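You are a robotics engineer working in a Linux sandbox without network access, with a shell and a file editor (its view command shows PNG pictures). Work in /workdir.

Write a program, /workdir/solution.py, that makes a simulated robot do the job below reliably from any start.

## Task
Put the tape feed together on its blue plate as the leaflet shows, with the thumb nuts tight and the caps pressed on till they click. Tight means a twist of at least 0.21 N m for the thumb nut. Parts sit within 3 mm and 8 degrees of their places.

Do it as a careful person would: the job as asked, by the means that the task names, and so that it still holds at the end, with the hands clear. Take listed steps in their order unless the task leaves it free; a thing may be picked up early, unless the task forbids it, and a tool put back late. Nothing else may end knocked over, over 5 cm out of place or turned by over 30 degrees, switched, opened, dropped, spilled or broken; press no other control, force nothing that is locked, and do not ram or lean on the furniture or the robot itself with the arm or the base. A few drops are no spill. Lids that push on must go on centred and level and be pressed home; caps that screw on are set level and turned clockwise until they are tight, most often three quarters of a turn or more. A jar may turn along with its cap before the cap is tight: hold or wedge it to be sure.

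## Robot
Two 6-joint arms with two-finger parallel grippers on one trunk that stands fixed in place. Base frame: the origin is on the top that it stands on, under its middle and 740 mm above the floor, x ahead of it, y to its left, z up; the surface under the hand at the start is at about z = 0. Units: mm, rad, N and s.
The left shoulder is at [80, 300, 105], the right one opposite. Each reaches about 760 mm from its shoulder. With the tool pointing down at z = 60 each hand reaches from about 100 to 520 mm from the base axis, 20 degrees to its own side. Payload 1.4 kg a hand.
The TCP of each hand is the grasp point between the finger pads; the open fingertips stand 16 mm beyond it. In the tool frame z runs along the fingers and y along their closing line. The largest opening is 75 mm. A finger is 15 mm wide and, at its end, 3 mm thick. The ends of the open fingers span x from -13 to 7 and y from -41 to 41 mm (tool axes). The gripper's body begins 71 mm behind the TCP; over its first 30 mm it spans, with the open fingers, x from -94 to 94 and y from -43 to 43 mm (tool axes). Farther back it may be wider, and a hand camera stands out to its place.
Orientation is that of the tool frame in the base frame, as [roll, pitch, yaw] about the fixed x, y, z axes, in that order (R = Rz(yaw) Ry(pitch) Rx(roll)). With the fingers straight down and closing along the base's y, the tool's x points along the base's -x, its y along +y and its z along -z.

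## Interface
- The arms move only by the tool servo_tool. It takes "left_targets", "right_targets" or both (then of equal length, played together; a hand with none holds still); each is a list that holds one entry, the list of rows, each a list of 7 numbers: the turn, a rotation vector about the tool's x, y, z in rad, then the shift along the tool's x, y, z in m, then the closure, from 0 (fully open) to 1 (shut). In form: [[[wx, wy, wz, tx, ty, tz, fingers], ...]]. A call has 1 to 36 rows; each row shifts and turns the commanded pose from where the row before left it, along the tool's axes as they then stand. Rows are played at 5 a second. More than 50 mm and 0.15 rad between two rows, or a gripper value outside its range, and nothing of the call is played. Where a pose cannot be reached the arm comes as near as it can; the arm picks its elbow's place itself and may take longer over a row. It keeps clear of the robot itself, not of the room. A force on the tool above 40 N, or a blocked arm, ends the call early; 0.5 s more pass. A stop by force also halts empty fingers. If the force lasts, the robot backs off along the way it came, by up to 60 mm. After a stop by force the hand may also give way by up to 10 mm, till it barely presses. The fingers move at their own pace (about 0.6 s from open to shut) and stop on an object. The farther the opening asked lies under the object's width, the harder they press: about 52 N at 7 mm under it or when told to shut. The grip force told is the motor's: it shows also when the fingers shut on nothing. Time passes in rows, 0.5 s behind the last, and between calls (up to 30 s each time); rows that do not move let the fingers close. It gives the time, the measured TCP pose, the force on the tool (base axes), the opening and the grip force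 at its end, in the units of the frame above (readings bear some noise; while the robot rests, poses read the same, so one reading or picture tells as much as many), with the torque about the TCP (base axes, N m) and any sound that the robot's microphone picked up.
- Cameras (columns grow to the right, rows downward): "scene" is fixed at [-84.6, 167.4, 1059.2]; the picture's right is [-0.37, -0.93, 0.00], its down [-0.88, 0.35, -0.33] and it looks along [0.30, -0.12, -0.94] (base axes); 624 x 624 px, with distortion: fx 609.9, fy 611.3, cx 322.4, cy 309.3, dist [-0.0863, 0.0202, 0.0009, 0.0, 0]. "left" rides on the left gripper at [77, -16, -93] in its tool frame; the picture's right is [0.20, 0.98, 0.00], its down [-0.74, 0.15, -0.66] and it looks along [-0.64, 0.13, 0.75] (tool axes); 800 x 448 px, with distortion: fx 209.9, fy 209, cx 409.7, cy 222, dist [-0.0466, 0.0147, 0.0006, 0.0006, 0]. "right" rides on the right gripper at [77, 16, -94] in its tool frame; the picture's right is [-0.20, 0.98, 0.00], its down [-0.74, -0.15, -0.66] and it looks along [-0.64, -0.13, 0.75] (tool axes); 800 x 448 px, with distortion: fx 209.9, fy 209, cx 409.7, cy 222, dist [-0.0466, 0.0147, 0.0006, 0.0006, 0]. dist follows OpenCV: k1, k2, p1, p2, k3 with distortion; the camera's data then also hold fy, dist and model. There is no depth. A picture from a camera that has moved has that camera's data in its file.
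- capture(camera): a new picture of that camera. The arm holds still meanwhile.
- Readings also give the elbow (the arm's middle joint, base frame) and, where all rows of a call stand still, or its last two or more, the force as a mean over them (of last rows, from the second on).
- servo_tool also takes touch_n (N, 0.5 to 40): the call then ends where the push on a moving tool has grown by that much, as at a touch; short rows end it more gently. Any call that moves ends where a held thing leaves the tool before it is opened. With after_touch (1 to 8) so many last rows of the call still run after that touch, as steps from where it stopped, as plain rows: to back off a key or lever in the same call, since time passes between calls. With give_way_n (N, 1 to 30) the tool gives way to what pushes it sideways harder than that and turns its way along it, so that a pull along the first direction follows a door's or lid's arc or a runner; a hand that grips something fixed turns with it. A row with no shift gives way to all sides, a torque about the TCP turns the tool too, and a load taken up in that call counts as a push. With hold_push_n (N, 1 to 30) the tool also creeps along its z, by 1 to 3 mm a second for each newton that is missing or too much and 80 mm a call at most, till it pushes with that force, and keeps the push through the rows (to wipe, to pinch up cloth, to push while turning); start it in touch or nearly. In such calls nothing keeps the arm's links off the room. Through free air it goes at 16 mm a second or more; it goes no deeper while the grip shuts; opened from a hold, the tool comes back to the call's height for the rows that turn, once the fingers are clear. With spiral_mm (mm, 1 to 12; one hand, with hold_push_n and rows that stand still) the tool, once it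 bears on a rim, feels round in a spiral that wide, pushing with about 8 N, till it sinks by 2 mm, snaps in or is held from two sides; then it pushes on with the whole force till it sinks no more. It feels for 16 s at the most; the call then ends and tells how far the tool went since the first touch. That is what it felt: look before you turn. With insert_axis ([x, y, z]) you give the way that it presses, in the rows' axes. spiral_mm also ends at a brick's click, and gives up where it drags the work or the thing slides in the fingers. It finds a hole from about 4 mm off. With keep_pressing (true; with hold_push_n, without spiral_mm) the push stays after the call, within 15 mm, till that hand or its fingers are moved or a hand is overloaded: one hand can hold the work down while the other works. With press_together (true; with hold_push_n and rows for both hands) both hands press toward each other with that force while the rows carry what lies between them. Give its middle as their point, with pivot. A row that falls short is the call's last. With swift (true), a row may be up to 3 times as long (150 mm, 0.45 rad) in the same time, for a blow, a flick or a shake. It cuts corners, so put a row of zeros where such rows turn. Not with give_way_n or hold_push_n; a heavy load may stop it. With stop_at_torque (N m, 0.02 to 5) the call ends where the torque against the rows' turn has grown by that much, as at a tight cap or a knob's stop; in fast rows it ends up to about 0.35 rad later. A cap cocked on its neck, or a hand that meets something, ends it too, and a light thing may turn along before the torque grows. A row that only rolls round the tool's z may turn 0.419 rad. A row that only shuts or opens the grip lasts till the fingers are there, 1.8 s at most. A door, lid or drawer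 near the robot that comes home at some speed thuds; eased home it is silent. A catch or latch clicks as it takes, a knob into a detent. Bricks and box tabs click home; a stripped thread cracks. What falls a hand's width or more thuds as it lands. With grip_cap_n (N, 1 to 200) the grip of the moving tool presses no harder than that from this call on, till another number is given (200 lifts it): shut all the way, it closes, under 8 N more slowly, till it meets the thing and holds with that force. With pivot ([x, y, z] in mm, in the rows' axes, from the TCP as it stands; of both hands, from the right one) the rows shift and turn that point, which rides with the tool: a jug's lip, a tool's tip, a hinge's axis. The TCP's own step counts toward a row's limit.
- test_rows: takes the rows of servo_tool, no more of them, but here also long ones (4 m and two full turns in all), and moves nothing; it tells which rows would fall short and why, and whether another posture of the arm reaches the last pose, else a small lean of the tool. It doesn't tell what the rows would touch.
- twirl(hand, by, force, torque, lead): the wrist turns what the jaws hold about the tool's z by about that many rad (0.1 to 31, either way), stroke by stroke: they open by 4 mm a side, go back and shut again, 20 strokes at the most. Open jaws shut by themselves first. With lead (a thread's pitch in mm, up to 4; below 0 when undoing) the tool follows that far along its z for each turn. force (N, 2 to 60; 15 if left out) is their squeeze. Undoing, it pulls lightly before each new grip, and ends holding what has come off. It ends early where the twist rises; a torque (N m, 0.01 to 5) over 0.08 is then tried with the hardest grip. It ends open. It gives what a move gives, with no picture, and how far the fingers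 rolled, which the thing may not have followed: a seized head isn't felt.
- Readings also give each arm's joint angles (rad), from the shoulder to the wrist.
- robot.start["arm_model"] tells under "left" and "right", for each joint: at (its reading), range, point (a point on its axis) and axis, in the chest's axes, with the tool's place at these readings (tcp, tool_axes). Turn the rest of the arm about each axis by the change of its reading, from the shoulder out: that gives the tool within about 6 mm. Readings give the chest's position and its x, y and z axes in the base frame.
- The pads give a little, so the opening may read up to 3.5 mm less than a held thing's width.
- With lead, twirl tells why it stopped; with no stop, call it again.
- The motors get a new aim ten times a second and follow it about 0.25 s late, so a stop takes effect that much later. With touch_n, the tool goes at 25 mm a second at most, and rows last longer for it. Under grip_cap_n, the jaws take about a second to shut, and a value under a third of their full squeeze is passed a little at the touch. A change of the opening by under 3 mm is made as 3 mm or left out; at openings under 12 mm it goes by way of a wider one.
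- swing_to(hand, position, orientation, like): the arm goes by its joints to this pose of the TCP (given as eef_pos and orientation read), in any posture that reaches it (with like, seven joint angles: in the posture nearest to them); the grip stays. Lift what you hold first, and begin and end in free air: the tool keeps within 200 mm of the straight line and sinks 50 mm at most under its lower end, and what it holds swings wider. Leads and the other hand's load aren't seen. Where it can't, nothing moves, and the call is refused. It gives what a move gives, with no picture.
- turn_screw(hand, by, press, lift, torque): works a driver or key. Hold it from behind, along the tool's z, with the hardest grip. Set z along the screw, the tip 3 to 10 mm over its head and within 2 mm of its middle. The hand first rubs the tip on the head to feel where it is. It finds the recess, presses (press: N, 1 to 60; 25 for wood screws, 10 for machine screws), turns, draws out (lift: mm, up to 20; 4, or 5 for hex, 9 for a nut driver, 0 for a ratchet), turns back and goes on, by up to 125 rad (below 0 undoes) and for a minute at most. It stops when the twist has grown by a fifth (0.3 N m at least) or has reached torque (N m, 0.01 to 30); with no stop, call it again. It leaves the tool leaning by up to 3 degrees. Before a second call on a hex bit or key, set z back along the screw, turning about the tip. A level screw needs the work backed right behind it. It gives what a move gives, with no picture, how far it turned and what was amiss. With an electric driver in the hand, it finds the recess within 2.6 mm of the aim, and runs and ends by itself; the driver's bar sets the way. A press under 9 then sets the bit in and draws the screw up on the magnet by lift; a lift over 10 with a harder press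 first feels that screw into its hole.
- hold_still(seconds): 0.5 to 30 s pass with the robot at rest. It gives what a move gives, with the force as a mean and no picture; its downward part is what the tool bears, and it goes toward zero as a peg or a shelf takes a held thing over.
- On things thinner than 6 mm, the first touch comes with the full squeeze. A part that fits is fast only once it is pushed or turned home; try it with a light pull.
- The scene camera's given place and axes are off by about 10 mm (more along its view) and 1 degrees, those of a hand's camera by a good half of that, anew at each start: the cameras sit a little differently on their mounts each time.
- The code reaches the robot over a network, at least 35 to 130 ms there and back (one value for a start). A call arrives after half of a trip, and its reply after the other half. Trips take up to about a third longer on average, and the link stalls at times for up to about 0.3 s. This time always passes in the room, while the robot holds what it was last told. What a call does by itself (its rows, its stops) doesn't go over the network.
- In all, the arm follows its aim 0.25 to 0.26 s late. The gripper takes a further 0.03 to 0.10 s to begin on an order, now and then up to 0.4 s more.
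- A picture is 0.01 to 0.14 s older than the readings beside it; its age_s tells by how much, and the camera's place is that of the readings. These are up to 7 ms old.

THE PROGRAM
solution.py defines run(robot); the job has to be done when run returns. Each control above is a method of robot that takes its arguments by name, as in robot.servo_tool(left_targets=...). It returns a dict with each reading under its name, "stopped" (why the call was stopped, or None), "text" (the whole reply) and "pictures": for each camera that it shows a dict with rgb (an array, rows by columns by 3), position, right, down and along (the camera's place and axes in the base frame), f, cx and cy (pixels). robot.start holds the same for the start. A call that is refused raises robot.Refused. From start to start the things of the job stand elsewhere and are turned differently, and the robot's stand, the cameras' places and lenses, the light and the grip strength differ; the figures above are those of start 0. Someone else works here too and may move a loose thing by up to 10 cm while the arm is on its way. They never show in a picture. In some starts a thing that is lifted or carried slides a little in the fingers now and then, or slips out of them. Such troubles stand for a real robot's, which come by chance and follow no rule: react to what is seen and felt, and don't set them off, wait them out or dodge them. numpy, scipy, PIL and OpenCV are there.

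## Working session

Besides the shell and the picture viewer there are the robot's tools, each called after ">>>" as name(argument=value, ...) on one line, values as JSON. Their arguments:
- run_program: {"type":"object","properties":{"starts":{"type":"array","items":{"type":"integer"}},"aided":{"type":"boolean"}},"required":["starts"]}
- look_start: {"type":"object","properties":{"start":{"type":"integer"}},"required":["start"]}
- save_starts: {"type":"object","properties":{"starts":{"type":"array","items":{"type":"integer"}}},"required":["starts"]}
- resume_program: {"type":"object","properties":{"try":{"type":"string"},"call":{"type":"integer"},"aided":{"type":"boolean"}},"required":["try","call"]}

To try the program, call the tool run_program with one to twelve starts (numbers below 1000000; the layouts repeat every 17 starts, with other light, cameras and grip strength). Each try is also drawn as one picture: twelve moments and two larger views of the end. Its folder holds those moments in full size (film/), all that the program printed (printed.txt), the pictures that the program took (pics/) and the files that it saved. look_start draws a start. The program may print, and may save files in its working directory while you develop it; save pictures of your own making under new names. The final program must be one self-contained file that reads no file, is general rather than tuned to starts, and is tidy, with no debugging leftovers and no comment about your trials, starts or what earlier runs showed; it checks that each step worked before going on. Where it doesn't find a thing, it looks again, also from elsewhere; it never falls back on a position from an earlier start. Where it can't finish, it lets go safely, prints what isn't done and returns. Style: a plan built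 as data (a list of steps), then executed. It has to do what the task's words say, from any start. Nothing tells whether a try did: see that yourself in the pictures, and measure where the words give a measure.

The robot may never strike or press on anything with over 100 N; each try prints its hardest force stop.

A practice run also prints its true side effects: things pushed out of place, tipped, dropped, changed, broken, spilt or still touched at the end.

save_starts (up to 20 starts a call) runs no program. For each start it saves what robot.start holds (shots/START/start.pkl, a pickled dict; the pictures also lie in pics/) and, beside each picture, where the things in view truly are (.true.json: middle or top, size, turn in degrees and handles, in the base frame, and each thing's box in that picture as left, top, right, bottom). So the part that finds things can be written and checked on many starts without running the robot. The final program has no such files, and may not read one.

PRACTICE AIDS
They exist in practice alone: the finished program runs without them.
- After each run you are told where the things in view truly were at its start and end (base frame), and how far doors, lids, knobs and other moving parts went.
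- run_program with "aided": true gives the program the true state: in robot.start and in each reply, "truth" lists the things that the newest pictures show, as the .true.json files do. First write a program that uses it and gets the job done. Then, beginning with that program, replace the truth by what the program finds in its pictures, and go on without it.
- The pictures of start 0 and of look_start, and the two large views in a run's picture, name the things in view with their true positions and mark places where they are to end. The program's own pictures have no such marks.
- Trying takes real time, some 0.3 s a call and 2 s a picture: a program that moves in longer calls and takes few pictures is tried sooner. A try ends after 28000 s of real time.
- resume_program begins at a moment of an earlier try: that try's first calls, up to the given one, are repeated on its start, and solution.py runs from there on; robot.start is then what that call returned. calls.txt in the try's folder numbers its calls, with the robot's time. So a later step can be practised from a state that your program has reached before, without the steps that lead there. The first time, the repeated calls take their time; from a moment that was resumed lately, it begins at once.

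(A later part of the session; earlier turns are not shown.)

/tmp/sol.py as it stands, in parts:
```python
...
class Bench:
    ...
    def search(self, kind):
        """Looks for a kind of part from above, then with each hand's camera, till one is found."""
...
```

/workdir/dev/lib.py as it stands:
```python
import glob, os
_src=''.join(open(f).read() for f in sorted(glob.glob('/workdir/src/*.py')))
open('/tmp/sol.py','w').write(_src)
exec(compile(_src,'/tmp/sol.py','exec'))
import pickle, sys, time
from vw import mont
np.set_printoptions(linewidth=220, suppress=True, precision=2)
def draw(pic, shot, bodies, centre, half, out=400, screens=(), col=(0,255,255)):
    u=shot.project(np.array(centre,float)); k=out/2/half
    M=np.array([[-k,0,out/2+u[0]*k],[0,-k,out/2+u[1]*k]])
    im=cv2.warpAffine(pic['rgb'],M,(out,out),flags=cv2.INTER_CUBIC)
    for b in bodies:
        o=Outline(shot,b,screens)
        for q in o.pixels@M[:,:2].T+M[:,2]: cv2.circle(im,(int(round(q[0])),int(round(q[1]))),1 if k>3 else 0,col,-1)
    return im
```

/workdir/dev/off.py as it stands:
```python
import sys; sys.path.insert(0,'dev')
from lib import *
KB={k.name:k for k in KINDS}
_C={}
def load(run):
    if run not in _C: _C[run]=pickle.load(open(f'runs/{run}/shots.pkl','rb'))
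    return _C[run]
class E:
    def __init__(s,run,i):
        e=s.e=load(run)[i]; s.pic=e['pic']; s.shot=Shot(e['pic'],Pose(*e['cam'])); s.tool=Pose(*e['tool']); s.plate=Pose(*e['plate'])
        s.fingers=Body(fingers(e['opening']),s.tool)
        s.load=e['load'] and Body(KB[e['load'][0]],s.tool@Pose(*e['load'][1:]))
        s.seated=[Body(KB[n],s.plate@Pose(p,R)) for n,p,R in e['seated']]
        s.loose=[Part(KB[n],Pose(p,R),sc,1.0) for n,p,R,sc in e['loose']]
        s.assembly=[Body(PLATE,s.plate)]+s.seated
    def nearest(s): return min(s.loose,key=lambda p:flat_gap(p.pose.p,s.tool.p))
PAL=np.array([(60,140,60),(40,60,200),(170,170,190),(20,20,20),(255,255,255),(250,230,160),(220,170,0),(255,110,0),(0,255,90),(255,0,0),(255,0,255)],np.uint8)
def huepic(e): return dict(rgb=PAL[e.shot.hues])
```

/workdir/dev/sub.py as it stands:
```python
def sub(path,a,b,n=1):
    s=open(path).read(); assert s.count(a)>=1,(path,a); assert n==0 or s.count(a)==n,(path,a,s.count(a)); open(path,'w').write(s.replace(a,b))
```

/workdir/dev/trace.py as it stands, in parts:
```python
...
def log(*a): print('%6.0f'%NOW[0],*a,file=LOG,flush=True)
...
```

```bash
cd /workdir; cp -r src old/src_run020; cat > dev/dg.py <<'EOF'
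import re,sys,glob,os
runs=[os.path.basename(d) for a in sys.argv[1:] for d in sorted(glob.glob(f'runs/{a}*'))]
for run in runs:
    print('==',run); step='cal'; notes=[]; last=None; shot=None; strokes=0; seq=[]; fmax=0; prevfit=None
    def flush():
        if notes: print('  ',step,'; '.join(notes))
    for l in open(f'runs/{run}/log.txt'):
        w=l.split()
        if len(w)<2: continue
        if w[1]=='STEP' or w[1]=='END':
            if fmax>24: notes.append('Fmax %.0f'%fmax)
            flush(); step=' '.join(w[2:4]); notes=[]; strokes=0; seq=[]; fmax=0
        elif w[1]=='shot': shot=w[2]
        elif w[1]=='leaflet': notes.append(re.sub(r'array|[()\s]','',l[7:]))
        elif w[1]=='plate' and w[2][0]=='[': notes.append('plate '+l.split('plate')[1].split('cal')[0].strip())
        elif w[1]=='.':
            m=re.search(r'F \[(\S+), (\S+), (\S+)\] T \[\S+ \S+ (\S+)\] op (\S+) (\S+)',l); fmax=max(fmax,sum(float(m[i])**2 for i in (1,2,3))**.5)
            if w[2]=='3' and seq and float(m[6])>10: seq[-1].append(m[4])
        elif 'torque grew' in l: seq.append([])
        elif w[1]=='>>':
            if 'snap' not in l: notes.append('[%s] '%w[0]+l.split('>>')[1][:75].strip())
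        elif w[2:3]==['!!']: notes.append('%s !! %s @%s'%(w[1],l.split('!!')[1].strip()[8:60],shot))
        elif w[1]=='search': notes.append('SEARCH')
        elif w[1]=='allowed_move':
            if w[3]=='None': notes.append('NOMOVE')
            elif float(w[4])>2.8 or w[-1]=='False': notes.append(('RELAY ' if w[-1]=='False' else '')+' '.join(w[3:9]))
        elif w[1]=='lower' and float(w[3])>2.2: notes.append('low '+w[3])
        elif w[1]=='height_on_post' and (w[3]=='None' or abs(float(w[3]))>3): notes.append('height %s @%s'%(w[3],shot))
        elif w[1]=='take_hold':
            strokes+=1; v=[float(x) for x in re.search(r'\[(.*?)\]',l)[1].split()]
            if abs(v[0])>4.5 or abs(v[1])>4.5 or (strokes==1 and abs(v[2])>3): notes.append('off %s'%v)
        elif w[1]=='screw_down':
            if strokes>14 or len(seq)>1 or not seq or len(seq[-1])>7: notes.append('strokes %d '%strokes+'|'.join(' '.join(s) for s in seq))
        elif w[1]=='fit' and step!='cal':
            m=re.search(r'fit (.*) sup (\S+) col (\S+) sh (\S+) moved \[(.*)\]',l); mv=[float(x) for x in m[5].split()]
            if float(m[2])<0.68 and prevfit!=shot: notes.append('sup %s %s @%s'%(m[1][:5],m[2],shot)); prevfit=shot
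            elif max(map(abs,mv[:3]))>5 and prevfit!=shot: notes.append('moved %s %s @%s'%(m[1][:5],mv[:3],shot)); prevfit=shot
EOF
python dev/dg.py 020
```

```text
== 020_start10
   cal plate [362.4  22.1   0. ] yaw -0.00; leaflet[188.,-182.,0.],[388.,176.,270.]
   3 platter sup platt 0.45 @38; moved platt [6.1, -1.9, -5.4] @39
   6 guide low 32.00
   7 guide low 31.31
   8 reel sup reel 0.32 @65
   11 tape cost 11.1 right lean 0.70 grip(18,20); sup plate 0.58 @82; sup plate 0.58 @83
   14 thumb low 7.60; low 7.16; low 7.98; [788] None ["left hand out of reach, approached as far as the arm can: row 1 (ro
   15 thumb low 8.19
   16 thumb low 6.69; low 7.30; low 7.01
== 020_start11
   cal plate [360.7 -77.6   0. ] yaw 0.00; leaflet[176.,-200.,0.],[376.,236.,270.]
   3 platter sup platt 0.59 @38; low 52.76
   8 reel sup reel 0.56 @64; low 19.54
   9 bridge low 25.10
   11 tape RELAY cost 7.5 right lean 0.70 grip(18,0)
   14 thumb low 5.98; off [-4.7, -2.8, -6.7]; off [-4.6, -2.5, -5.5]
   16 thumb strokes 12 -0.03 0.11 0.19 0.18 0.14 0.19 0.26 0.27 0.36 0.38|-0.01 0.19 0.29 0.49
== 020_start12
   cal plate [312.8  17.2   0. ] yaw -0.01; leaflet[170.,-191.,0.],[370.,164.,270.]
   6 guide pick_up !! the guide roller is not where it was seen before') @51
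   7 guide pick_up !! the guide roller is not where it was seen before') @57
   9 bridge cost 4.7 left lean 0.12 grip(26,0); pick_up !! the bridge is not where it was seen before') @68; cost 7.7 right lean 0.36 grip(26,20)
   11 tape cost 3.1 right lean 0.36 grip(56.4,0); sup plate 0.64 @82; sup plate 0.64 @83
   14 thumb low 7.38; [740] None ["left hand out of reach, approached as far as the arm can: row 1 (ro; Fmax 30
   15 thumb low 7.27; low 7.40; low 4.81; [804] stopped in row 1 (right hand): the force on the tool passed its limit at 4; [911] stopped in row 3 (right hand): the arm was blocked (hand on something outs; screw_down !! the hand was stopped') @106; moved thumb [-0.1, -1.3, 5.9] @107; height 5.91 @107; [945] None ["right hand out of reach, approached as far as the arm can: row 1 (r; [960] None ["right hand out of reach, approached as far as the arm can: row 1 (r; [966] stopped in row 3 (right hand): the arm was blocked (hand on something outs; screw_down !! the hand was stopped') @107; height 4.44 @108; strokes 14 -0.06 0.11 0.32 0.41 0.34 0.32 0.33 0.32 0.26 0.27|-0.04 0.26 0.17 0.19 0.1 0.14 0.12 0.15 0.15 0.15|-0.04 0.26 0.46; height 3.42 @109; Fmax 28
   16 thumb RELAY cost 6.0 left lean 0.55 grip(27.5,0); pick_up !! the fingers met something on their way down to the t @110; RELAY cost 6.1 left lean 0.55 grip(27.5,0); [1273] None ["left hand out of reach, approached as far as the arm can: row 1 (ro
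== 020_start4
   cal plate [306.2 -34.4   0. ] yaw -0.03; leaflet[188.,-299.,0.],[388.,140.,270.]
   3 platter sup platt 0.64 @37; moved platt [5.5, -1.2, -4.4] @38; low 53.45
   6 guide low 32.13
   11 tape sup plate 0.67 @82
   14 thumb strokes 11 -0.04 0.36 0.36 0.39 0.41 0.42 0.17 0.47; height 3.64 @97
   15 thumb cost 3.0 right lean 0.00 grip(27.5,0)
   16 thumb RELAY cost 4.1 left lean 0.20 grip(27.5,0); strokes 13 -0.02 0.08 0.26 0.3 0.28 0.34 0.37 0.41 0.39 0.38|-0.06 0.1 0.28 0.25 0.14 0.25 0.28 0.34 0.34 0.46
```

```bash
cd /workdir && awk '$1>=770 && $1<=825' runs/020_start12/log.txt | grep -v 'fit\|shot' | cut -c1-175 | tail -32; echo ...; awk '$1>=900 && $1<=915' runs/020_start12/log.txt | cut -c1-420; grep -h 'out of reach' runs/020_start1[02]/log.txt | cut -c1-400
```

```text
   776       . 2 p [ 28.5 -65.5  88.3] yaw -0.07 lag [1.1 5.8 5.8] F [4.0, 0.7, 15.2] T [-0.04, 0.05, -0.03] op 26.7 51.2
   777       . 2 p [ 28.  -66.   86.6] yaw -0.07 lag [ 0.8  6.  10.1] F [4.5, 0.3, 21.6] T [-0.08, 0.02, -0.04] op 26.7 50.9
   777    lower -> 7.27
   786       . 2 p [ 24.  -66.7  87.3] yaw -0.06 lag [-9.4  0.5  9.9] F [2.2, -1.3, 20.5] T [0.02, -0.08, -0.01] op 26.7 50.0
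   787       . 2 p [ 24.1 -66.7  86.2] yaw -0.06 lag [-11.5  -0.5  14.9] F [0.6, -2.8, 24.6] T [0.02, -0.17, 0.0] op 26.7 50.3
   787    lower -> 7.40
   796       . 2 p [ 25.  -65.6  86.5] yaw -0.07 lag [-23.  -11.   13.9] F [0.2, -3.0, 24.4] T [-0.08, -0.05, -0.01] op 26.7 50.7
   797       . 2 p [ 25.  -65.4  82.9] yaw -0.07 lag [-24.5 -11.2  16.3] F [-2.8, -5.5, 27.5] T [-0.06, -0.16, -0.07] op 26.7 50.3
   797    lower -> 4.81
   804     >> stopped in row 1 (right hand): the force on the tool passed its limit at 40 N (the readings are from after the stop); the commanded pose is now the measured one 
   806       . 2 p [ 28.2 -65.8  79.8] yaw -0.06 lag [-1.6 -0.8  5.1] F [4.1, 2.3, 14.0] T [-0.24, 0.14, 0.06] op 26.7 50.3
   806       . 2 p [ 29.1 -66.9  78.5] yaw -0.07 lag [-2.2 -2.6  8.8] F [0.8, 0.5, 21.8] T [-0.53, -0.14, 0.01] op 26.7 50.3
   806    lower -> 1.80
   806    thread_on -> [339.  -47.7  51.8] yaw -0.07
   809       . 10 p [ 26.5 -66.4  79.7] yaw -1.23 lag [-1.4 -0.5  0.7] F [0.8, -0.1, 8.3] T [-0.04, -0.21, 0.08] op 26.7 49.5
   811       . 1 p [ 27.1 -66.7  80.6] yaw -1.24 lag [-0.8 -0.8  1.6] F [-0.3, 0.0, 0.0] T [-0.01, 0.01, 0.02] op 45.7 0.1
   815       . 16 p [ 25.4 -69.   75.8] yaw 2.68 lag [-1.8 -3.8 -5.2] F [2.2, 3.0, -0.1] T [-0.01, 0.05, -0.01] op 45.7 0.0
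   815       . 1 p [ 29.9 -61.4  80.2] yaw 2.78 lag [ 0.8  0.1 -5.7] F [1.5, 1.0, -1.0] T [-0.01, -0.01, 0.0] op 45.7 0.1
   816       . 1 p [ 29.2 -63.1  81.9] yaw 2.77 lag [ 2.8  2.2 -4.6] F [1.7, 2.6, -1.0] T [0.02, 0.02, 0.02] op 45.7 0.0
   817       . 1 p [ 28.  -64.9  82.1] yaw 2.74 lag [ 3.5  2.6 -3.4] F [1.4, 2.3, -0.1] T [0.05, 0.01, 0.02] op 45.7 0.0
   819       . 1 p [ 27.  -67.2  81.3] yaw 2.73 lag [ 2.5  0.3 -4.3] F [-0.5, -1.8, -0.5] T [-0.19, 0.12, 0.01] op 26.5 51.2
   819    take_hold off [ 1.1 -1.8 -9.5] op 26.5 51.2
   825       . 31 p [ 26.7 -66.   79.2] yaw -1.23 lag [-1.2 -0.1  0.4] F [1.3, -0.5, 7.1] T [0.04, -0.21, 0.0] op 26.5 50.1
...
   902       . 32 p [ 26.9 -65.8  75.4] yaw -1.23 lag [-0.9  0.1  0.6] F [0.4, 0.2, 7.4] T [-0.07, -0.33, 0.07] op 26.4 50.7
   904       . 1 p [ 26.9 -66.1  75.8] yaw -1.24 lag [-0.9 -0.2  1. ] F [0.8, 0.0, -0.1] T [-0.01, 0.0, 0.01] op 45.2 0.1
   908       . 16 p [ 16.5 -36.3  72.5] yaw 2.68 lag [-10.6  29.2  -2.5] F [-6.5, 10.8, 6.0] T [0.0, 0.04, -0.24] op 44.9 0.1
   909       . 3 p [ 20.9 -38.9  71.4] yaw 2.81 lag [-16.8  55.9  -6.2] F [-12.7, 20.9, 7.8] T [-0.03, -0.09, -0.52] op 44.0 0.1
   910       . 3 p [ 22.6 -40.7  70.4] yaw 2.76 lag [-21.4  80.6 -11. ] F [-15.9, 20.9, 10.0] T [0.07, 0.23, -0.44] op 43.7 0.1
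   911     >> stopped in row 3 (right hand): the arm was blocked (hand on something outside); the commanded pose is now the measured one ['stopped in row 3 (right hand): the arm was blocked (hand on something outside); the commanded pose is now the measured one']
   911       . 3 p [ 20.5 -33.7  71.3] yaw 2.75 lag [0. 0. 0.] F [-3.2, 5.2, 9.7] T [-0.29, 0.01, -0.15] op 45.1 0.0
   911    screw_down !! Mishap('the hand was stopped')
   912       . 1 p [ 20.6 -32.9  71.3] yaw 2.75 lag [0.2 0.8 0.1] F [-2.5, 5.2, 7.7] T [-0.28, -0.01, -0.1] op 45.1 0.2
   913       . 2 p [ 23.2 -37.6 101.7] yaw 2.74 lag [ 2.7 -3.9 -6. ] F [0.2, -0.3, -1.9] T [0.04, 0.02, 0.05] op 45.2 0.0
   913    recover -> None
   788     >> None ["left hand out of reach, approached as far as the arm can: row 1 (row 1: the arm can't take that pose from this posture; short by 0.0 mm and 0.052 rad)"]
   740     >> None ["left hand out of reach, approached as far as the arm can: row 1 (row 1: the arm can't take that pose from this posture; short by 0.0 mm and 0.052 rad)"]
   945     >> None ["right hand out of reach, approached as far as the arm can: row 1 (row 1: the arm can't take that pose from this posture; short by 0.0 mm and 0.052 rad)"]
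   960     >> None ["right hand out of reach, approached as far as the arm can: row 1 (row 1: the arm can't take that pose from this posture; short by 0.0 mm and 0.052 rad)"]
  1273     >> None ["left hand out of reach, approached as far as the arm can: row 1 (row 1: the arm can't take that pose from this posture; short by 0.0 mm and 0.052 rad)"]
```

```bash
cd /workdir; ls; wc -l src/*.py; cat mk.sh
```

```text
dev
mk.sh
old
pics
runs
shots
solution.py
src
start0
v
  235 src/a_geometry.py
  105 src/b_kit.py
  305 src/c_vision.py
  137 src/d_model.py
  207 src/e_hand.py
  162 src/f_bench.py
  173 src/g_plan.py
  258 src/h_steps.py
  129 src/i_run.py
 1711 total
#!/bin/bash
cd /workdir; cat src/*.py "$@" > solution.py; python -c "import ast;ast.parse(open('solution.py').read())"
```

```bash
cd /workdir; cat src/a_geometry.py src/b_kit.py src/e_hand.py
```

```text
"""Puts the tape feed together on its blue plate, in the order of the leaflet.

Lengths are in mm and angles in rad. Things are found by fitting their outlines to the pictures.
The plate, whose shape is known, serves to work out where each hand truly is.
"""
import itertools
from dataclasses import dataclass, field
from functools import cache, cached_property

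import cv2
import numpy as np

UP = np.array([0.0, 0.0, 1.0])
AMPLE = 20.0


# ---------------------------------------------------------------- poses and shapes

def turn(vector):
    """Rotation matrix of a rotation vector."""
    return cv2.Rodrigues(np.asarray(vector, float))[0]


def turn_vector(R):
    """Rotation vector of a rotation matrix."""
    axis = np.array([R[2, 1] - R[1, 2], R[0, 2] - R[2, 0], R[1, 0] - R[0, 1]]) / 2
    sine, cosine = np.linalg.norm(axis), (np.trace(R) - 1) / 2
    if cosine < -0.99:
        return cv2.Rodrigues(R)[0].ravel()
    return axis * (np.arctan2(sine, cosine) / sine if sine > 1e-9 else 1.0)


def turn_onto(a, b):
    """The shortest rotation that takes the unit vector a to the unit vector b."""
    axis = np.cross(a, b)
    sine = np.linalg.norm(axis)
    return turn(axis / sine * np.arctan2(sine, a @ b)) if sine > 1e-9 else np.eye(3)


def wrap(angle, period=2 * np.pi):
    return (angle + period / 2) % period - period / 2


def unit(v):
    return v / np.maximum(np.linalg.norm(v, axis=-1, keepdims=True), 1e-9)


def heading(bearing):
    return np.array([np.cos(bearing), np.sin(bearing), 0.0])


def flat_gap(a, b):
    """Distance between two points as seen from above."""
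    return float(np.hypot(a[0] - b[0], a[1] - b[1]))


class Pose:
    """A rigid placing: a @ b chains two of them, and pose(points) maps points."""

    def __init__(self, p=(0, 0, 0), R=None):
        self.p = np.array(p, float)
        self.R = np.eye(3) if R is None else R

    @staticmethod
    def upright(p, yaw=0.0):
        return Pose(p, turn(UP * yaw))

    def __call__(self, points):
        return np.asarray(points, float) @ self.R.T + self.p

    def __matmul__(self, other):
        return Pose(self(other.p), self.R @ other.R)

    @property
    def inverse(self):
        return Pose(-self.p @ self.R, self.R.T)

    @property
    def yaw(self):
        return float(np.arctan2(-self.R[0, 1], self.R[1, 1]))

    @property
    def tilt(self):
        return float(np.arccos(np.clip(self.R[2, 2], -1, 1)))

    def shifted(self, by):
        return Pose(self.p + by, self.R)

    def nudged(self, twist):
        """Shifted by twist[:3] and turned by twist[3:] about its own origin, in the outer axes."""
        return Pose(self.p + twist[:3], turn(twist[3:]) @ self.R)

    def twist_to(self, other):
        return np.r_[other.p - self.p, turn_vector(other.R @ self.R.T)]


def segment(a, b, step):
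    """Points and tangents along a straight edge."""
    a, b = np.array(a, float), np.array(b, float)
    count = max(1, int(np.linalg.norm(b - a) / step))
    points = a + (b - a) * ((np.arange(count) + 0.5) / count)[:, None]
    return points, np.tile(unit(b - a), (count, 1))


def circle(x, y, z, r, step):
    """Points and tangents round a level circle."""
    count = max(10, int(2 * np.pi * r / step))
    angle = np.arange(count) * 2 * np.pi / count
    c, s = np.cos(angle), np.sin(angle)
    return np.c_[x + r * c, y + r * s, np.full(count, z)], np.c_[-s, c, np.zeros(count)]


@dataclass(frozen=True)
class Drum:
    """An upright cylinder."""
    r: float
    z0: float
    z1: float
    x: float = 0.0
    y: float = 0.0

    def distance(self, points):
        radial = np.hypot(points[:, 0] - self.x, points[:, 1] - self.y) - self.r
        axial = np.maximum(self.z0 - points[:, 2], points[:, 2] - self.z1)
        return np.hypot(np.maximum(radial, 0), np.maximum(axial, 0)) + np.minimum(np.maximum(radial, axial), 0)

    def cuts(self, eye, points, swell):
        """Which of the lines from the eye to the points pass through it."""
        o, d = eye[:2] - (self.x, self.y), points - eye + 1e-9
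        a, b = (d[:, :2] ** 2).sum(1), d[:, :2] @ o
        square = b * b - a * (o @ o - (self.r + swell) ** 2)
        root = np.sqrt(np.maximum(square, 0))
        ends = (np.array([[self.z0 - swell], [self.z1 + swell]]) - eye[2]) / d[:, 2]
        enter = np.maximum(np.maximum((-b - root) / a, ends.min(0)), 0)
        leave = np.minimum(np.minimum((root - b) / a, ends.max(0)), 1)
        return (square > 0) & (enter < leave)

    def edges(self, eye, step):
        found = [circle(self.x, self.y, z, self.r, step) for z in (self.z0, self.z1)]
        away = flat_gap(eye, (self.x, self.y))
        if away > self.r and self.z1 - self.z0 > 5:
            for sign in (-1, 1):
                angle = np.arctan2(eye[1] - self.y, eye[0] - self.x) + sign * np.arccos(self.r / away)
                x, y = self.x + self.r * np.cos(angle), self.y + self.r * np.sin(angle)
                found.append(segment((x, y, self.z0), (x, y, self.z1), step * 1.5))
        return found


class Prism:
    """A convex solid between two level rectangles, each given as (x0, x1, y0, y1, z)."""

    def __init__(self, one, other):
        self.corners = np.array([[(x0, y0, z), (x1, y0, z), (x1, y1, z), (x0, y1, z)]
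                                 for x0, x1, y0, y1, z in (one, other)], float)
        a, b = self.corners
        self.z1 = max(one[4], other[4])
        normals = np.vstack([np.cross(np.roll(a, -1, 0) - a, b - a), UP, UP])
        anchors = np.vstack([a, a[0], b[0]])
        inward = ((self.corners.mean((0, 1)) - anchors) * normals).sum(1) > 0
        self.normals = unit(np.where(inward[:, None], -normals, normals))
        self.offsets = (self.normals * anchors).sum(1)

    def distance(self, points):
        return (points @ self.normals.T - self.offsets).max(1)

    def cuts(self, eye, points, swell):
        """Which of the lines from the eye to the points pass through it."""
        rate = (points - eye) @ self.normals.T + 1e-9
        meet = (self.offsets + swell - self.normals @ eye) / rate
        return np.where(rate < 0, meet, 0).max(1) < np.minimum(np.where(rate > 0, meet, 1).min(1), 1)

    def edges(self, eye, step):
        a, b = self.corners
        return [segment(p, q, step) for i in range(4)
                for p, q in ((a[i - 1], a[i]), (b[i - 1], b[i]), (a[i], b[i]))]


def block(x0, x1, y0, y1, z0, z1):
    return Prism((x0, x1, y0, y1, z0), (x0, x1, y0, y1, z1))


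@dataclass(eq=False)
class Shape:
    """Solids in their own frame, the colours they may show and the circles (x, y, z, r) drawn on them."""
    solids: list
    hues: str = 'black'
    marks: list = field(default_factory=list)

    @cached_property
    def points(self):
        return self.edges(np.zeros(3), 7)[0]

    @cached_property
    def bounds(self):
        return self.points.min(0), self.points.max(0)

    @property
    def height(self):
        return self.bounds[1][2]

    def cuts(self, eye, points, swell):
        return np.any([solid.cuts(eye, points, swell) for solid in self.solids], axis=0)

    def edges(self, eye, step):
        found = [edge for solid in self.solids for edge in solid.edges(eye, step)]
        found += [circle(*mark, step) for mark in self.marks]
        return np.vstack([edge[0] for edge in found]), np.vstack([edge[1] for edge in found])


@dataclass(eq=False)
class Body:
    """A shape that stands somewhere."""
    shape: Shape
    pose: Pose

    @property
    def points(self):
        return self.pose(self.shape.points)

    @property
    def middle(self):
        return self.pose(UP * self.shape.height / 2)

    def gap(self, points, floor):
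        """How near the nearest of the points comes to those of its solids that rise above the floor."""
        local, (low, high) = self.pose.inverse(points), self.shape.bounds
        local = local[((local > low - AMPLE) & (local < high + AMPLE)).all(1)]
        solids = [solid for solid in self.shape.solids if len(local) and self.pose.p[2] + solid.z1 > floor]
        return min([AMPLE] + [solid.distance(local).min() for solid in solids])

    def cuts(self, eye, points, swell):
        back = self.pose.inverse
        return self.shape.cuts(back(eye), back(points), swell)


# ---------------------------------------------------------------- the kit and the gripper

# Colours as (log red/green, log blue/green, log brightness) against the green top, each with its spread.
HUES = {
    'top': ((0.0, -0.01, -0.15), (0.05, 0.06, 0.6)),
    'blue': ((0.03, 0.30, 0.0), (0.04, 0.06, 0.6)),
    'steel': ((0.12, 0.20, 0.5), (0.03, 0.04, 0.35)),
    'black': ((0.12, 0.19, -0.85), (0.08, 0.09, 0.3)),
    'white': ((0.15, 0.11, 0.6), (0.03, 0.035, 0.35)),
    'cream': ((0.2, -0.02, 0.55), (0.04, 0.06, 0.4)),
    'brass': ((0.3, -0.75, 0.3), (0.13, 0.28, 0.6)),
    'orange': ((0.78, -0.5, 0.4), (0.12, 0.16, 0.5)),
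    'green': ((-0.52, -0.18, -0.3), (0.16, 0.08, 0.5)),
    'red': ((1.0, 0.05, 0.2), (0.25, 0.12, 0.5)),
}

DECK = 12.0
SPINDLE, NEAR_GUIDE, FAR_GUIDE = (15.2, 80.75), (-48.25, 18.2), (45.35, -12.0)
NEAR_AXLE, FAR_AXLE, PINS = (-27.1, -66.3), (27.3, -66.3), ((-19.2, -116.7), (19.2, -116.7))
PLATE = Shape([block(-74.9, 74.9, -130, 130, 0, DECK), block(-11.6, 11.6, 130, 152.4, 0, 4.2),
               block(-11.6, 11.6, -152.4, -130, 0, 4.2), Drum(3.8, DECK, 74.9, *SPINDLE)]
              + [Drum(r, DECK, z, *at) for at in (NEAR_GUIDE, FAR_GUIDE) for r, z in ((8.8, 19.9), (3.8, 53.5))]
              + [Drum(r, DECK, z, *at) for at in (NEAR_AXLE, FAR_AXLE) for r, z in ((6.4, 44.2), (3.8, 70.4))]
              + [Drum(2.8, DECK, 27, *at) for at in PINS], 'blue')


@dataclass(frozen=True)
class Grip:
    """A way to take a part: its width there, the fingertips' height, the hand's turn and how far short of the middle.

    With a skew or a slant the fingers come down that far off square, and turn the part as they shut.
    """
    width: float
    tips: float
    yaw: float = 0.0
    back: float = 0.0
    skew: float = 0.0
    slant: float = 0.0

    @property
    def twist(self):
        """How the part moves as the fingers shut."""
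        point = self.tips * UP - self.back * heading(self.yaw)
        return Pose(point, turn(self.skew * UP) @ turn(self.slant * heading(self.yaw))) @ Pose(-point)


@dataclass(eq=False)
class Kind(Shape):
    """A kind of part, with the origin in the middle of its foot."""
    name: str = ''
    grips: list = field(default_factory=list)
    round: bool = True
    soft: bool = False


WASHER = Kind([Drum(20.05, 0, 8)], 'red', [(0, 0, 8, 4.5)], 'brake washer', [Grip(40, 1.5)], soft=True)
PLATTER = Kind([Drum(39.7, 2.6, 3), Drum(12, 3, 23)], 'steel white', [(0, 0, 23, 4.5)], 'platter', [Grip(24, 7)])
REEL = Kind([Drum(29, 0, 19)], 'cream white', [(0, 0, 19, 15)], 'reel', [Grip(57.5, 4)])
KEEPER = Kind([Drum(35, 0, 3), Drum(11.8, 3, 16)], 'black', [(0, 0, 16, 4.5)], 'keeper', [Grip(23.5, 5.5)])
BUSH = Kind([Drum(11.9, 0, 10)], 'brass', [(0, 0, 10, 7.1)], 'bush', [Grip(24, 2)])
DRIVE_ROLLER, PINCH_ROLLER = (Kind([Drum(25.6, 0, 22)], hue, [(0, 0, 22, 13.7), (0, 0, 22, 7.1)], name, [Grip(51, 5)])
                              for hue, name in (('green', 'drive roller'), ('orange', 'pinch roller')))
BRIDGE = Kind([block(-43.8, 43.8, -13, 13, 9.4, 10)], 'steel white', [(x, 0, 10, 4.6) for x in (-27.1, 27.1)],
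              'bridge', [Grip(26, 2), *(Grip(26, 2, 0, 20, 0.35 * way) for way in (0, -1, 1))], round=False)
GUIDE_ROLLER = Kind([Drum(16, 0, 2), Drum(12, 2, 22), Drum(16, 22, 24)], 'white cream steel', [(0, 0, 24, 4.5)],
                    'guide roller', [Grip(32, 1)])
TAPE_GUIDE = Kind([block(-28.2, 28.2, -9, 9, 0, 20), block(-11, -2.3, -9, 9, 20, 40), block(2.3, 11, -9, 9, 20, 40)],
                  'brass', [(x, 0, 20, 3.6) for x in (-19.2, 19.2)], 'tape guide',
                  [Grip(18, 8), Grip(56.4, 5, np.pi / 2), *(Grip(18, 8, 0, 20, 0.3 * way, 0.22 * way) for way in (0, -1, 1))],
                  round=False)
NUT = Kind([Drum(7, 0, 4.8), Drum(13.7, 4.8, 15)], 'brass', [(0, 0, 15, 4.15)], 'thumb nut', [Grip(27.5, 4)])
CAP = Kind([Drum(8.95, 0, 12.9)], 'red', [], 'cap', [Grip(17.7, 2)])
KINDS = (WASHER, PLATTER, REEL, KEEPER, BUSH, DRIVE_ROLLER, PINCH_ROLLER, BRIDGE, GUIDE_ROLLER, TAPE_GUIDE, NUT, CAP)

# A finger in the tool frame, from its tip up: z, x of its far edge, y of its inner and outer face.
FINGER_LEVELS = ((16, -4.2, 0.1, 2.56), (0, -18.5, 0.16, 5.45), (-11.7, -29.1, 0.94, 7.54),
                 (-32, -47.3, 2.17, 15.97), (-54, -75, 3.3, 25.1), (-71, -94, 3.3, 25.1))
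FINGER_FRONT, FINGER_TIP, WIDEST = 7.0, 16.0, 75.0


def fingers(opening):
    """Both fingers in the tool frame."""
    def section(level, sign):
        z, far, inner, outer = level
        return far, FINGER_FRONT, sign * (opening / 2 + inner), sign * (opening / 2 + outer), z
    return Shape([Prism(section(a, sign), section(b, sign))
                  for sign in (-1, 1) for a, b in zip(FINGER_LEVELS, FINGER_LEVELS[1:])])


@cache
def gripper_points(opening, outward):
    """Points on the fingers, body, camera and wrist of the left (outward 1) or right gripper, in the tool frame."""
    levels, points = np.array(FINGER_LEVELS[::-1]), []
    for z in (16, 12, 7, 1, -6, -13, -21, -30, -39, -48, -58):
        far, inner, outer = (np.interp(z, levels[:, 0], levels[:, i]) for i in (1, 2, 3))
        points += [(x, sign * (opening / 2 + y), z) for x in np.linspace(far, FINGER_FRONT, int((19 - far) / 7))
                   for y in (inner, outer) for sign in (-1, 1)]
    half = max(44, opening / 2 + 26)
    points += itertools.product(range(-96, 17, 14), np.linspace(-half, half, 9), [-70])
    points += itertools.product((-96, -40, 16), (-half, 0, half), [-85])
    points += itertools.product((66, 81, 96), np.array([0, 16, 32]) * -outward, (-82, -100, -116))
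    points += [(x, -12 * outward, -95) for x in (25, 38, 52)]
    return np.vstack([points] + [circle(-42, 0, z, 34, 20)[0] for z in (-105, -135, -170, -210)])


# ---------------------------------------------------------------- moving a hand

DOWN = np.diag([-1.0, 1.0, -1.0])
SHOULDER = Shape([block(-35, 56, -33, 33, 68, 125), block(-35, 42, -22, 22, 125, 220)])


class Mishap(Exception):
    """Something did not work out as it should."""


def leaning(bearing, lean):
    """The turn that swings the fingertips of a hanging tool toward that bearing."""
    return turn(heading(bearing - np.pi / 2) * lean)


def clearance(points, obstacles, floor=-1.0):
    return min(body.gap(points, floor) for body in obstacles)


class Hand:
    """One arm with its gripper and camera. It is given true poses, and commands those that the motors read."""

    def __init__(self, robot, side, calibration):
        self.robot, self.side, self.calibration = robot, side, calibration
        self.chain = calibration.chains[side]
        self.base = self.chain.points[0] * (1, 1, 0)
        self.outward = np.sign(self.base[1])
        self.reply = robot.start
        self.command = self.read
        self.asked = WIDEST
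        self.load = None
        self.heard = ''

    def reading(self, name):
        return self.reply[f'{self.side}_{name}']

    @property
    def read(self):
        return read_pose(self.reply, self.side)

    @property
    def angles(self):
        return np.array(self.reading('joint angles'))[JOINTS]

    @property
    def pose(self):
        return self.calibration.tool(self.side, self.read, self.angles)

    @property
    def push(self):
        """The force with which the tool bears down."""
        return self.reading('force')[2]

    def hanging(self, bearing, radius, height, roll=0.0, lean=0.0):
        """A pose of the tool, told from the arm's base."""
        return Pose(self.base + radius * heading(bearing) + height * UP,
                    leaning(bearing, lean) @ turn(UP * (bearing + roll)) @ DOWN)

    def solve(self, pose, near=None, slack=0.03):
        """The joint readings at which the tool truly has this pose, or None."""
        true = self.chain.solve(self.calibration.stand.inverse @ pose, near)
        if true is None:
            return None
        read = true - self.calibration.errors(self.side, true)
        return read if self.slack(read) > slack else None

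    def slack(self, read):
        """How far the joints are from their ends at these readings, both as read and truly."""
        return min(self.chain.slack(read), self.chain.slack(read + self.calibration.errors(self.side, read)) + 0.02)

    def as_read(self, pose):
        """How a true pose would be read."""
        angles = self.solve(pose, slack=-1)
        if angles is None:
            raise Mishap('a pose is out of reach')
        return self.chain.forward(angles)[0]

    def shoulder(self, angles):
        return Body(SHOULDER, Pose.upright(self.base, angles[0] * self.chain.axes[0, 2]))

    def hull(self, opening):
        return gripper_points(round(opening), self.outward)

    def points(self):
        """Points on the gripper and on what it holds, in the tool frame."""
        return np.vstack([self.hull(self.reading('opening')), self.load.points if self.load else self.hull(self.asked)])

    def play(self, poses, speed=200.0, rest=0, **options):
        """Takes the commanded pose through these poses. Tells whether nothing cut the move short."""
        rows, closure = [], 1 - self.asked / WIDEST
        longest = np.array([speed / 5, 0.3 if options.get('swift') else 0.145])
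        for goal in poses:
            count = int((np.linalg.norm(self.command.twist_to(goal).reshape(2, 3), axis=1) / longest).max()) + 1
            for left in range(count, 0, -1):
                shift, spin = self.command.twist_to(goal).reshape(2, 3) @ self.command.R / left
                shift, spin = shift.round(1), spin.round(4)
                rows.append([*spin, *(shift / 1000), closure])
                self.command = self.command @ Pose(shift, turn(spin))
        rows = np.array(rows + [[0, 0, 0, 0, 0, 0, closure]] * rest).tolist()
        return all(self.call(**{self.side + '_targets': [rows[first:first + 36]]}, **options)
                   for first in range(0, len(rows), 36))

    def call(self, **arguments):
        self.reply = self.robot.servo_tool(**arguments)
        text = self.reply['text']
        self.heard += ''.join(line for line in text.splitlines() if line.startswith('heard'))
        cut = bool(self.reply['stopped']) or 'now the measured' in text or 'out of reach' in text
        if cut:
            self.command = self.read
        if self.load and ('left the tool' in text or self.reading('opening') < 10):
            name, self.load = self.load.shape.name, None
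            raise Mishap(f'the {name} slipped out of the fingers')
        return not cut

    def step_to(self, pose, **options):
        """Moves the command by as much as the tool lacks to this pose, so that the arm's lag is made up for."""
        return self.play([self.command.nudged(self.as_read(self.pose).twist_to(self.as_read(pose)))], **options)

    def settle(self, pose, within=1.0, tries=4):
        """Steps toward a pose in free air till the tool is that near it."""
        for _ in range(tries):
            miss = self.pose.twist_to(pose)
            if np.linalg.norm(miss[:3]) < within and np.linalg.norm(miss[3:]) < 0.015 * within:
                return
            if not self.step_to(pose, speed=60):
                raise Mishap('the hand was stopped')

    def rise(self, by):
        """Goes straight up by that much, or as far as the joints allow."""
        poses = (self.pose.shifted(UP * up) for up in np.arange(by, 2, -4))
        pose = next((pose for pose in poses if self.solve(pose, slack=0.015) is not None), None)
        if pose:
            self.step_to(pose, speed=100)

    def grip(self, opening):
        self.asked = float(np.clip(opening, 0, WIDEST))
        self.play([], rest=1)
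        return self.reading('opening')

    def lifted(self, pose, height):
        """Joint readings for a pose taken up to that height, leaning outward as far as the wrist needs it."""
        bearing, spot = self.chain.bearing(pose.p), np.r_[pose.p[:2], max(pose.p[2], height)]
        options = (self.solve(Pose(spot, leaning(bearing, lean) @ pose.R), slack=0.06) for lean in np.arange(0, 0.7, 0.08))
        return next((angles for angles in options if angles is not None), None)

    def routes(self, goal):
        """Ways to a pose, from the lowest up, as joint readings."""
        end = self.solve(goal, slack=0.01)
        if end is None:
            raise Mishap('a pose is out of reach')
        for radius, height in itertools.product((None, 280), (0, 80, 115, 145, 180)):
            stops = [self.lifted(pose, height) for pose in (self.pose, goal) if pose.p[2] < height or radius]
            if radius:
                stops[1:1] = [self.lifted(self.hanging(self.chain.bearing(pose.p), radius, 130), height)
                              for pose in (self.pose, goal)]
            if all(stop is not None for stop in stops):
                stops = [self.angles, *stops, end]
                yield np.vstack([np.linspace(a, b, int(np.abs(b - a).max() / 0.09) + 2)[1:] for a, b in zip(stops, stops[1:])])

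    def keeps_clear(self, goal, then):
        """Whether the robot tells that it can go to a pose and on to a second one without meeting itself."""
        route = next(self.routes(goal))[::-3][::-1]
        poses = [self.command, *(self.chain.forward(angles)[0] for angles in route), self.as_read(then)]
        steps = [a.inverse @ b for a, b in zip(poses, poses[1:])]
        rows = np.array([[*turn_vector(step.R), *(step.p / 1000), 1 - self.asked / WIDEST] for step in steps])
        return 'fall short' not in self.robot.test_rows(**{self.side + '_targets': [rows.tolist()]})['text']

    def travel(self, goal, obstacles):
        """Goes to a pose through free air, by the first way that leaves room enough."""
        points, ways = self.points(), []
        needed = min(14, *(clearance(pose(points), obstacles) - 2 for pose in (self.pose, goal)))
        for route in self.routes(goal):
            swept = [self.calibration.forward(self.side, angles)(points) for angles in route]
            ways.append((clearance(np.vstack(swept), obstacles), route))
            if ways[-1][0] >= needed:
                break
        room, route = max(ways, key=lambda way: way[0])
        if room < min(needed, 4):
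            raise Mishap('there is no free way for the hand')
        if not self.play([self.chain.forward(angles)[0] for angles in route]):
            raise Mishap('the hand was stopped on its way')

    def look(self):
        picture = self.robot.capture(camera=self.side)['pictures'][self.side]
        return Shot(picture, self.pose @ self.calibration.mount(self.side))

    def screens(self):
        """What of the hand's own hides things from its camera."""
        held = [Body(self.load.shape, self.pose @ self.load.pose)] if self.load else []
        return [Body(fingers(self.reading('opening')), self.pose)] + held

    def check_load(self, shot):
        """Finds how the held part sits between the fingers. A soft part's size tells nothing of its distance."""
        kind, tool = self.load.shape, self.pose
        axes = np.kron(np.eye(2), tool.R)
        prior = axes @ stiffness([4, 1, 0.05 if kind.soft else 3], [0.015, 0.04, 0.03]) @ axes.T
        fits = []
        for reach in (6, 20, 45):
            fits.append(best_fit(shot, Body(kind, tool @ self.load.pose), prior, self.screens()[:1], reach))
            if fits[-1].support > 0.75:
                break
        fit = max(fits, key=lambda fit: fit.support)
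        if fit.support < 0.55:
            raise Mishap(f'the {kind.name} does not sit in the fingers as it should')
        self.load.pose = tool.inverse @ fit.pose
```

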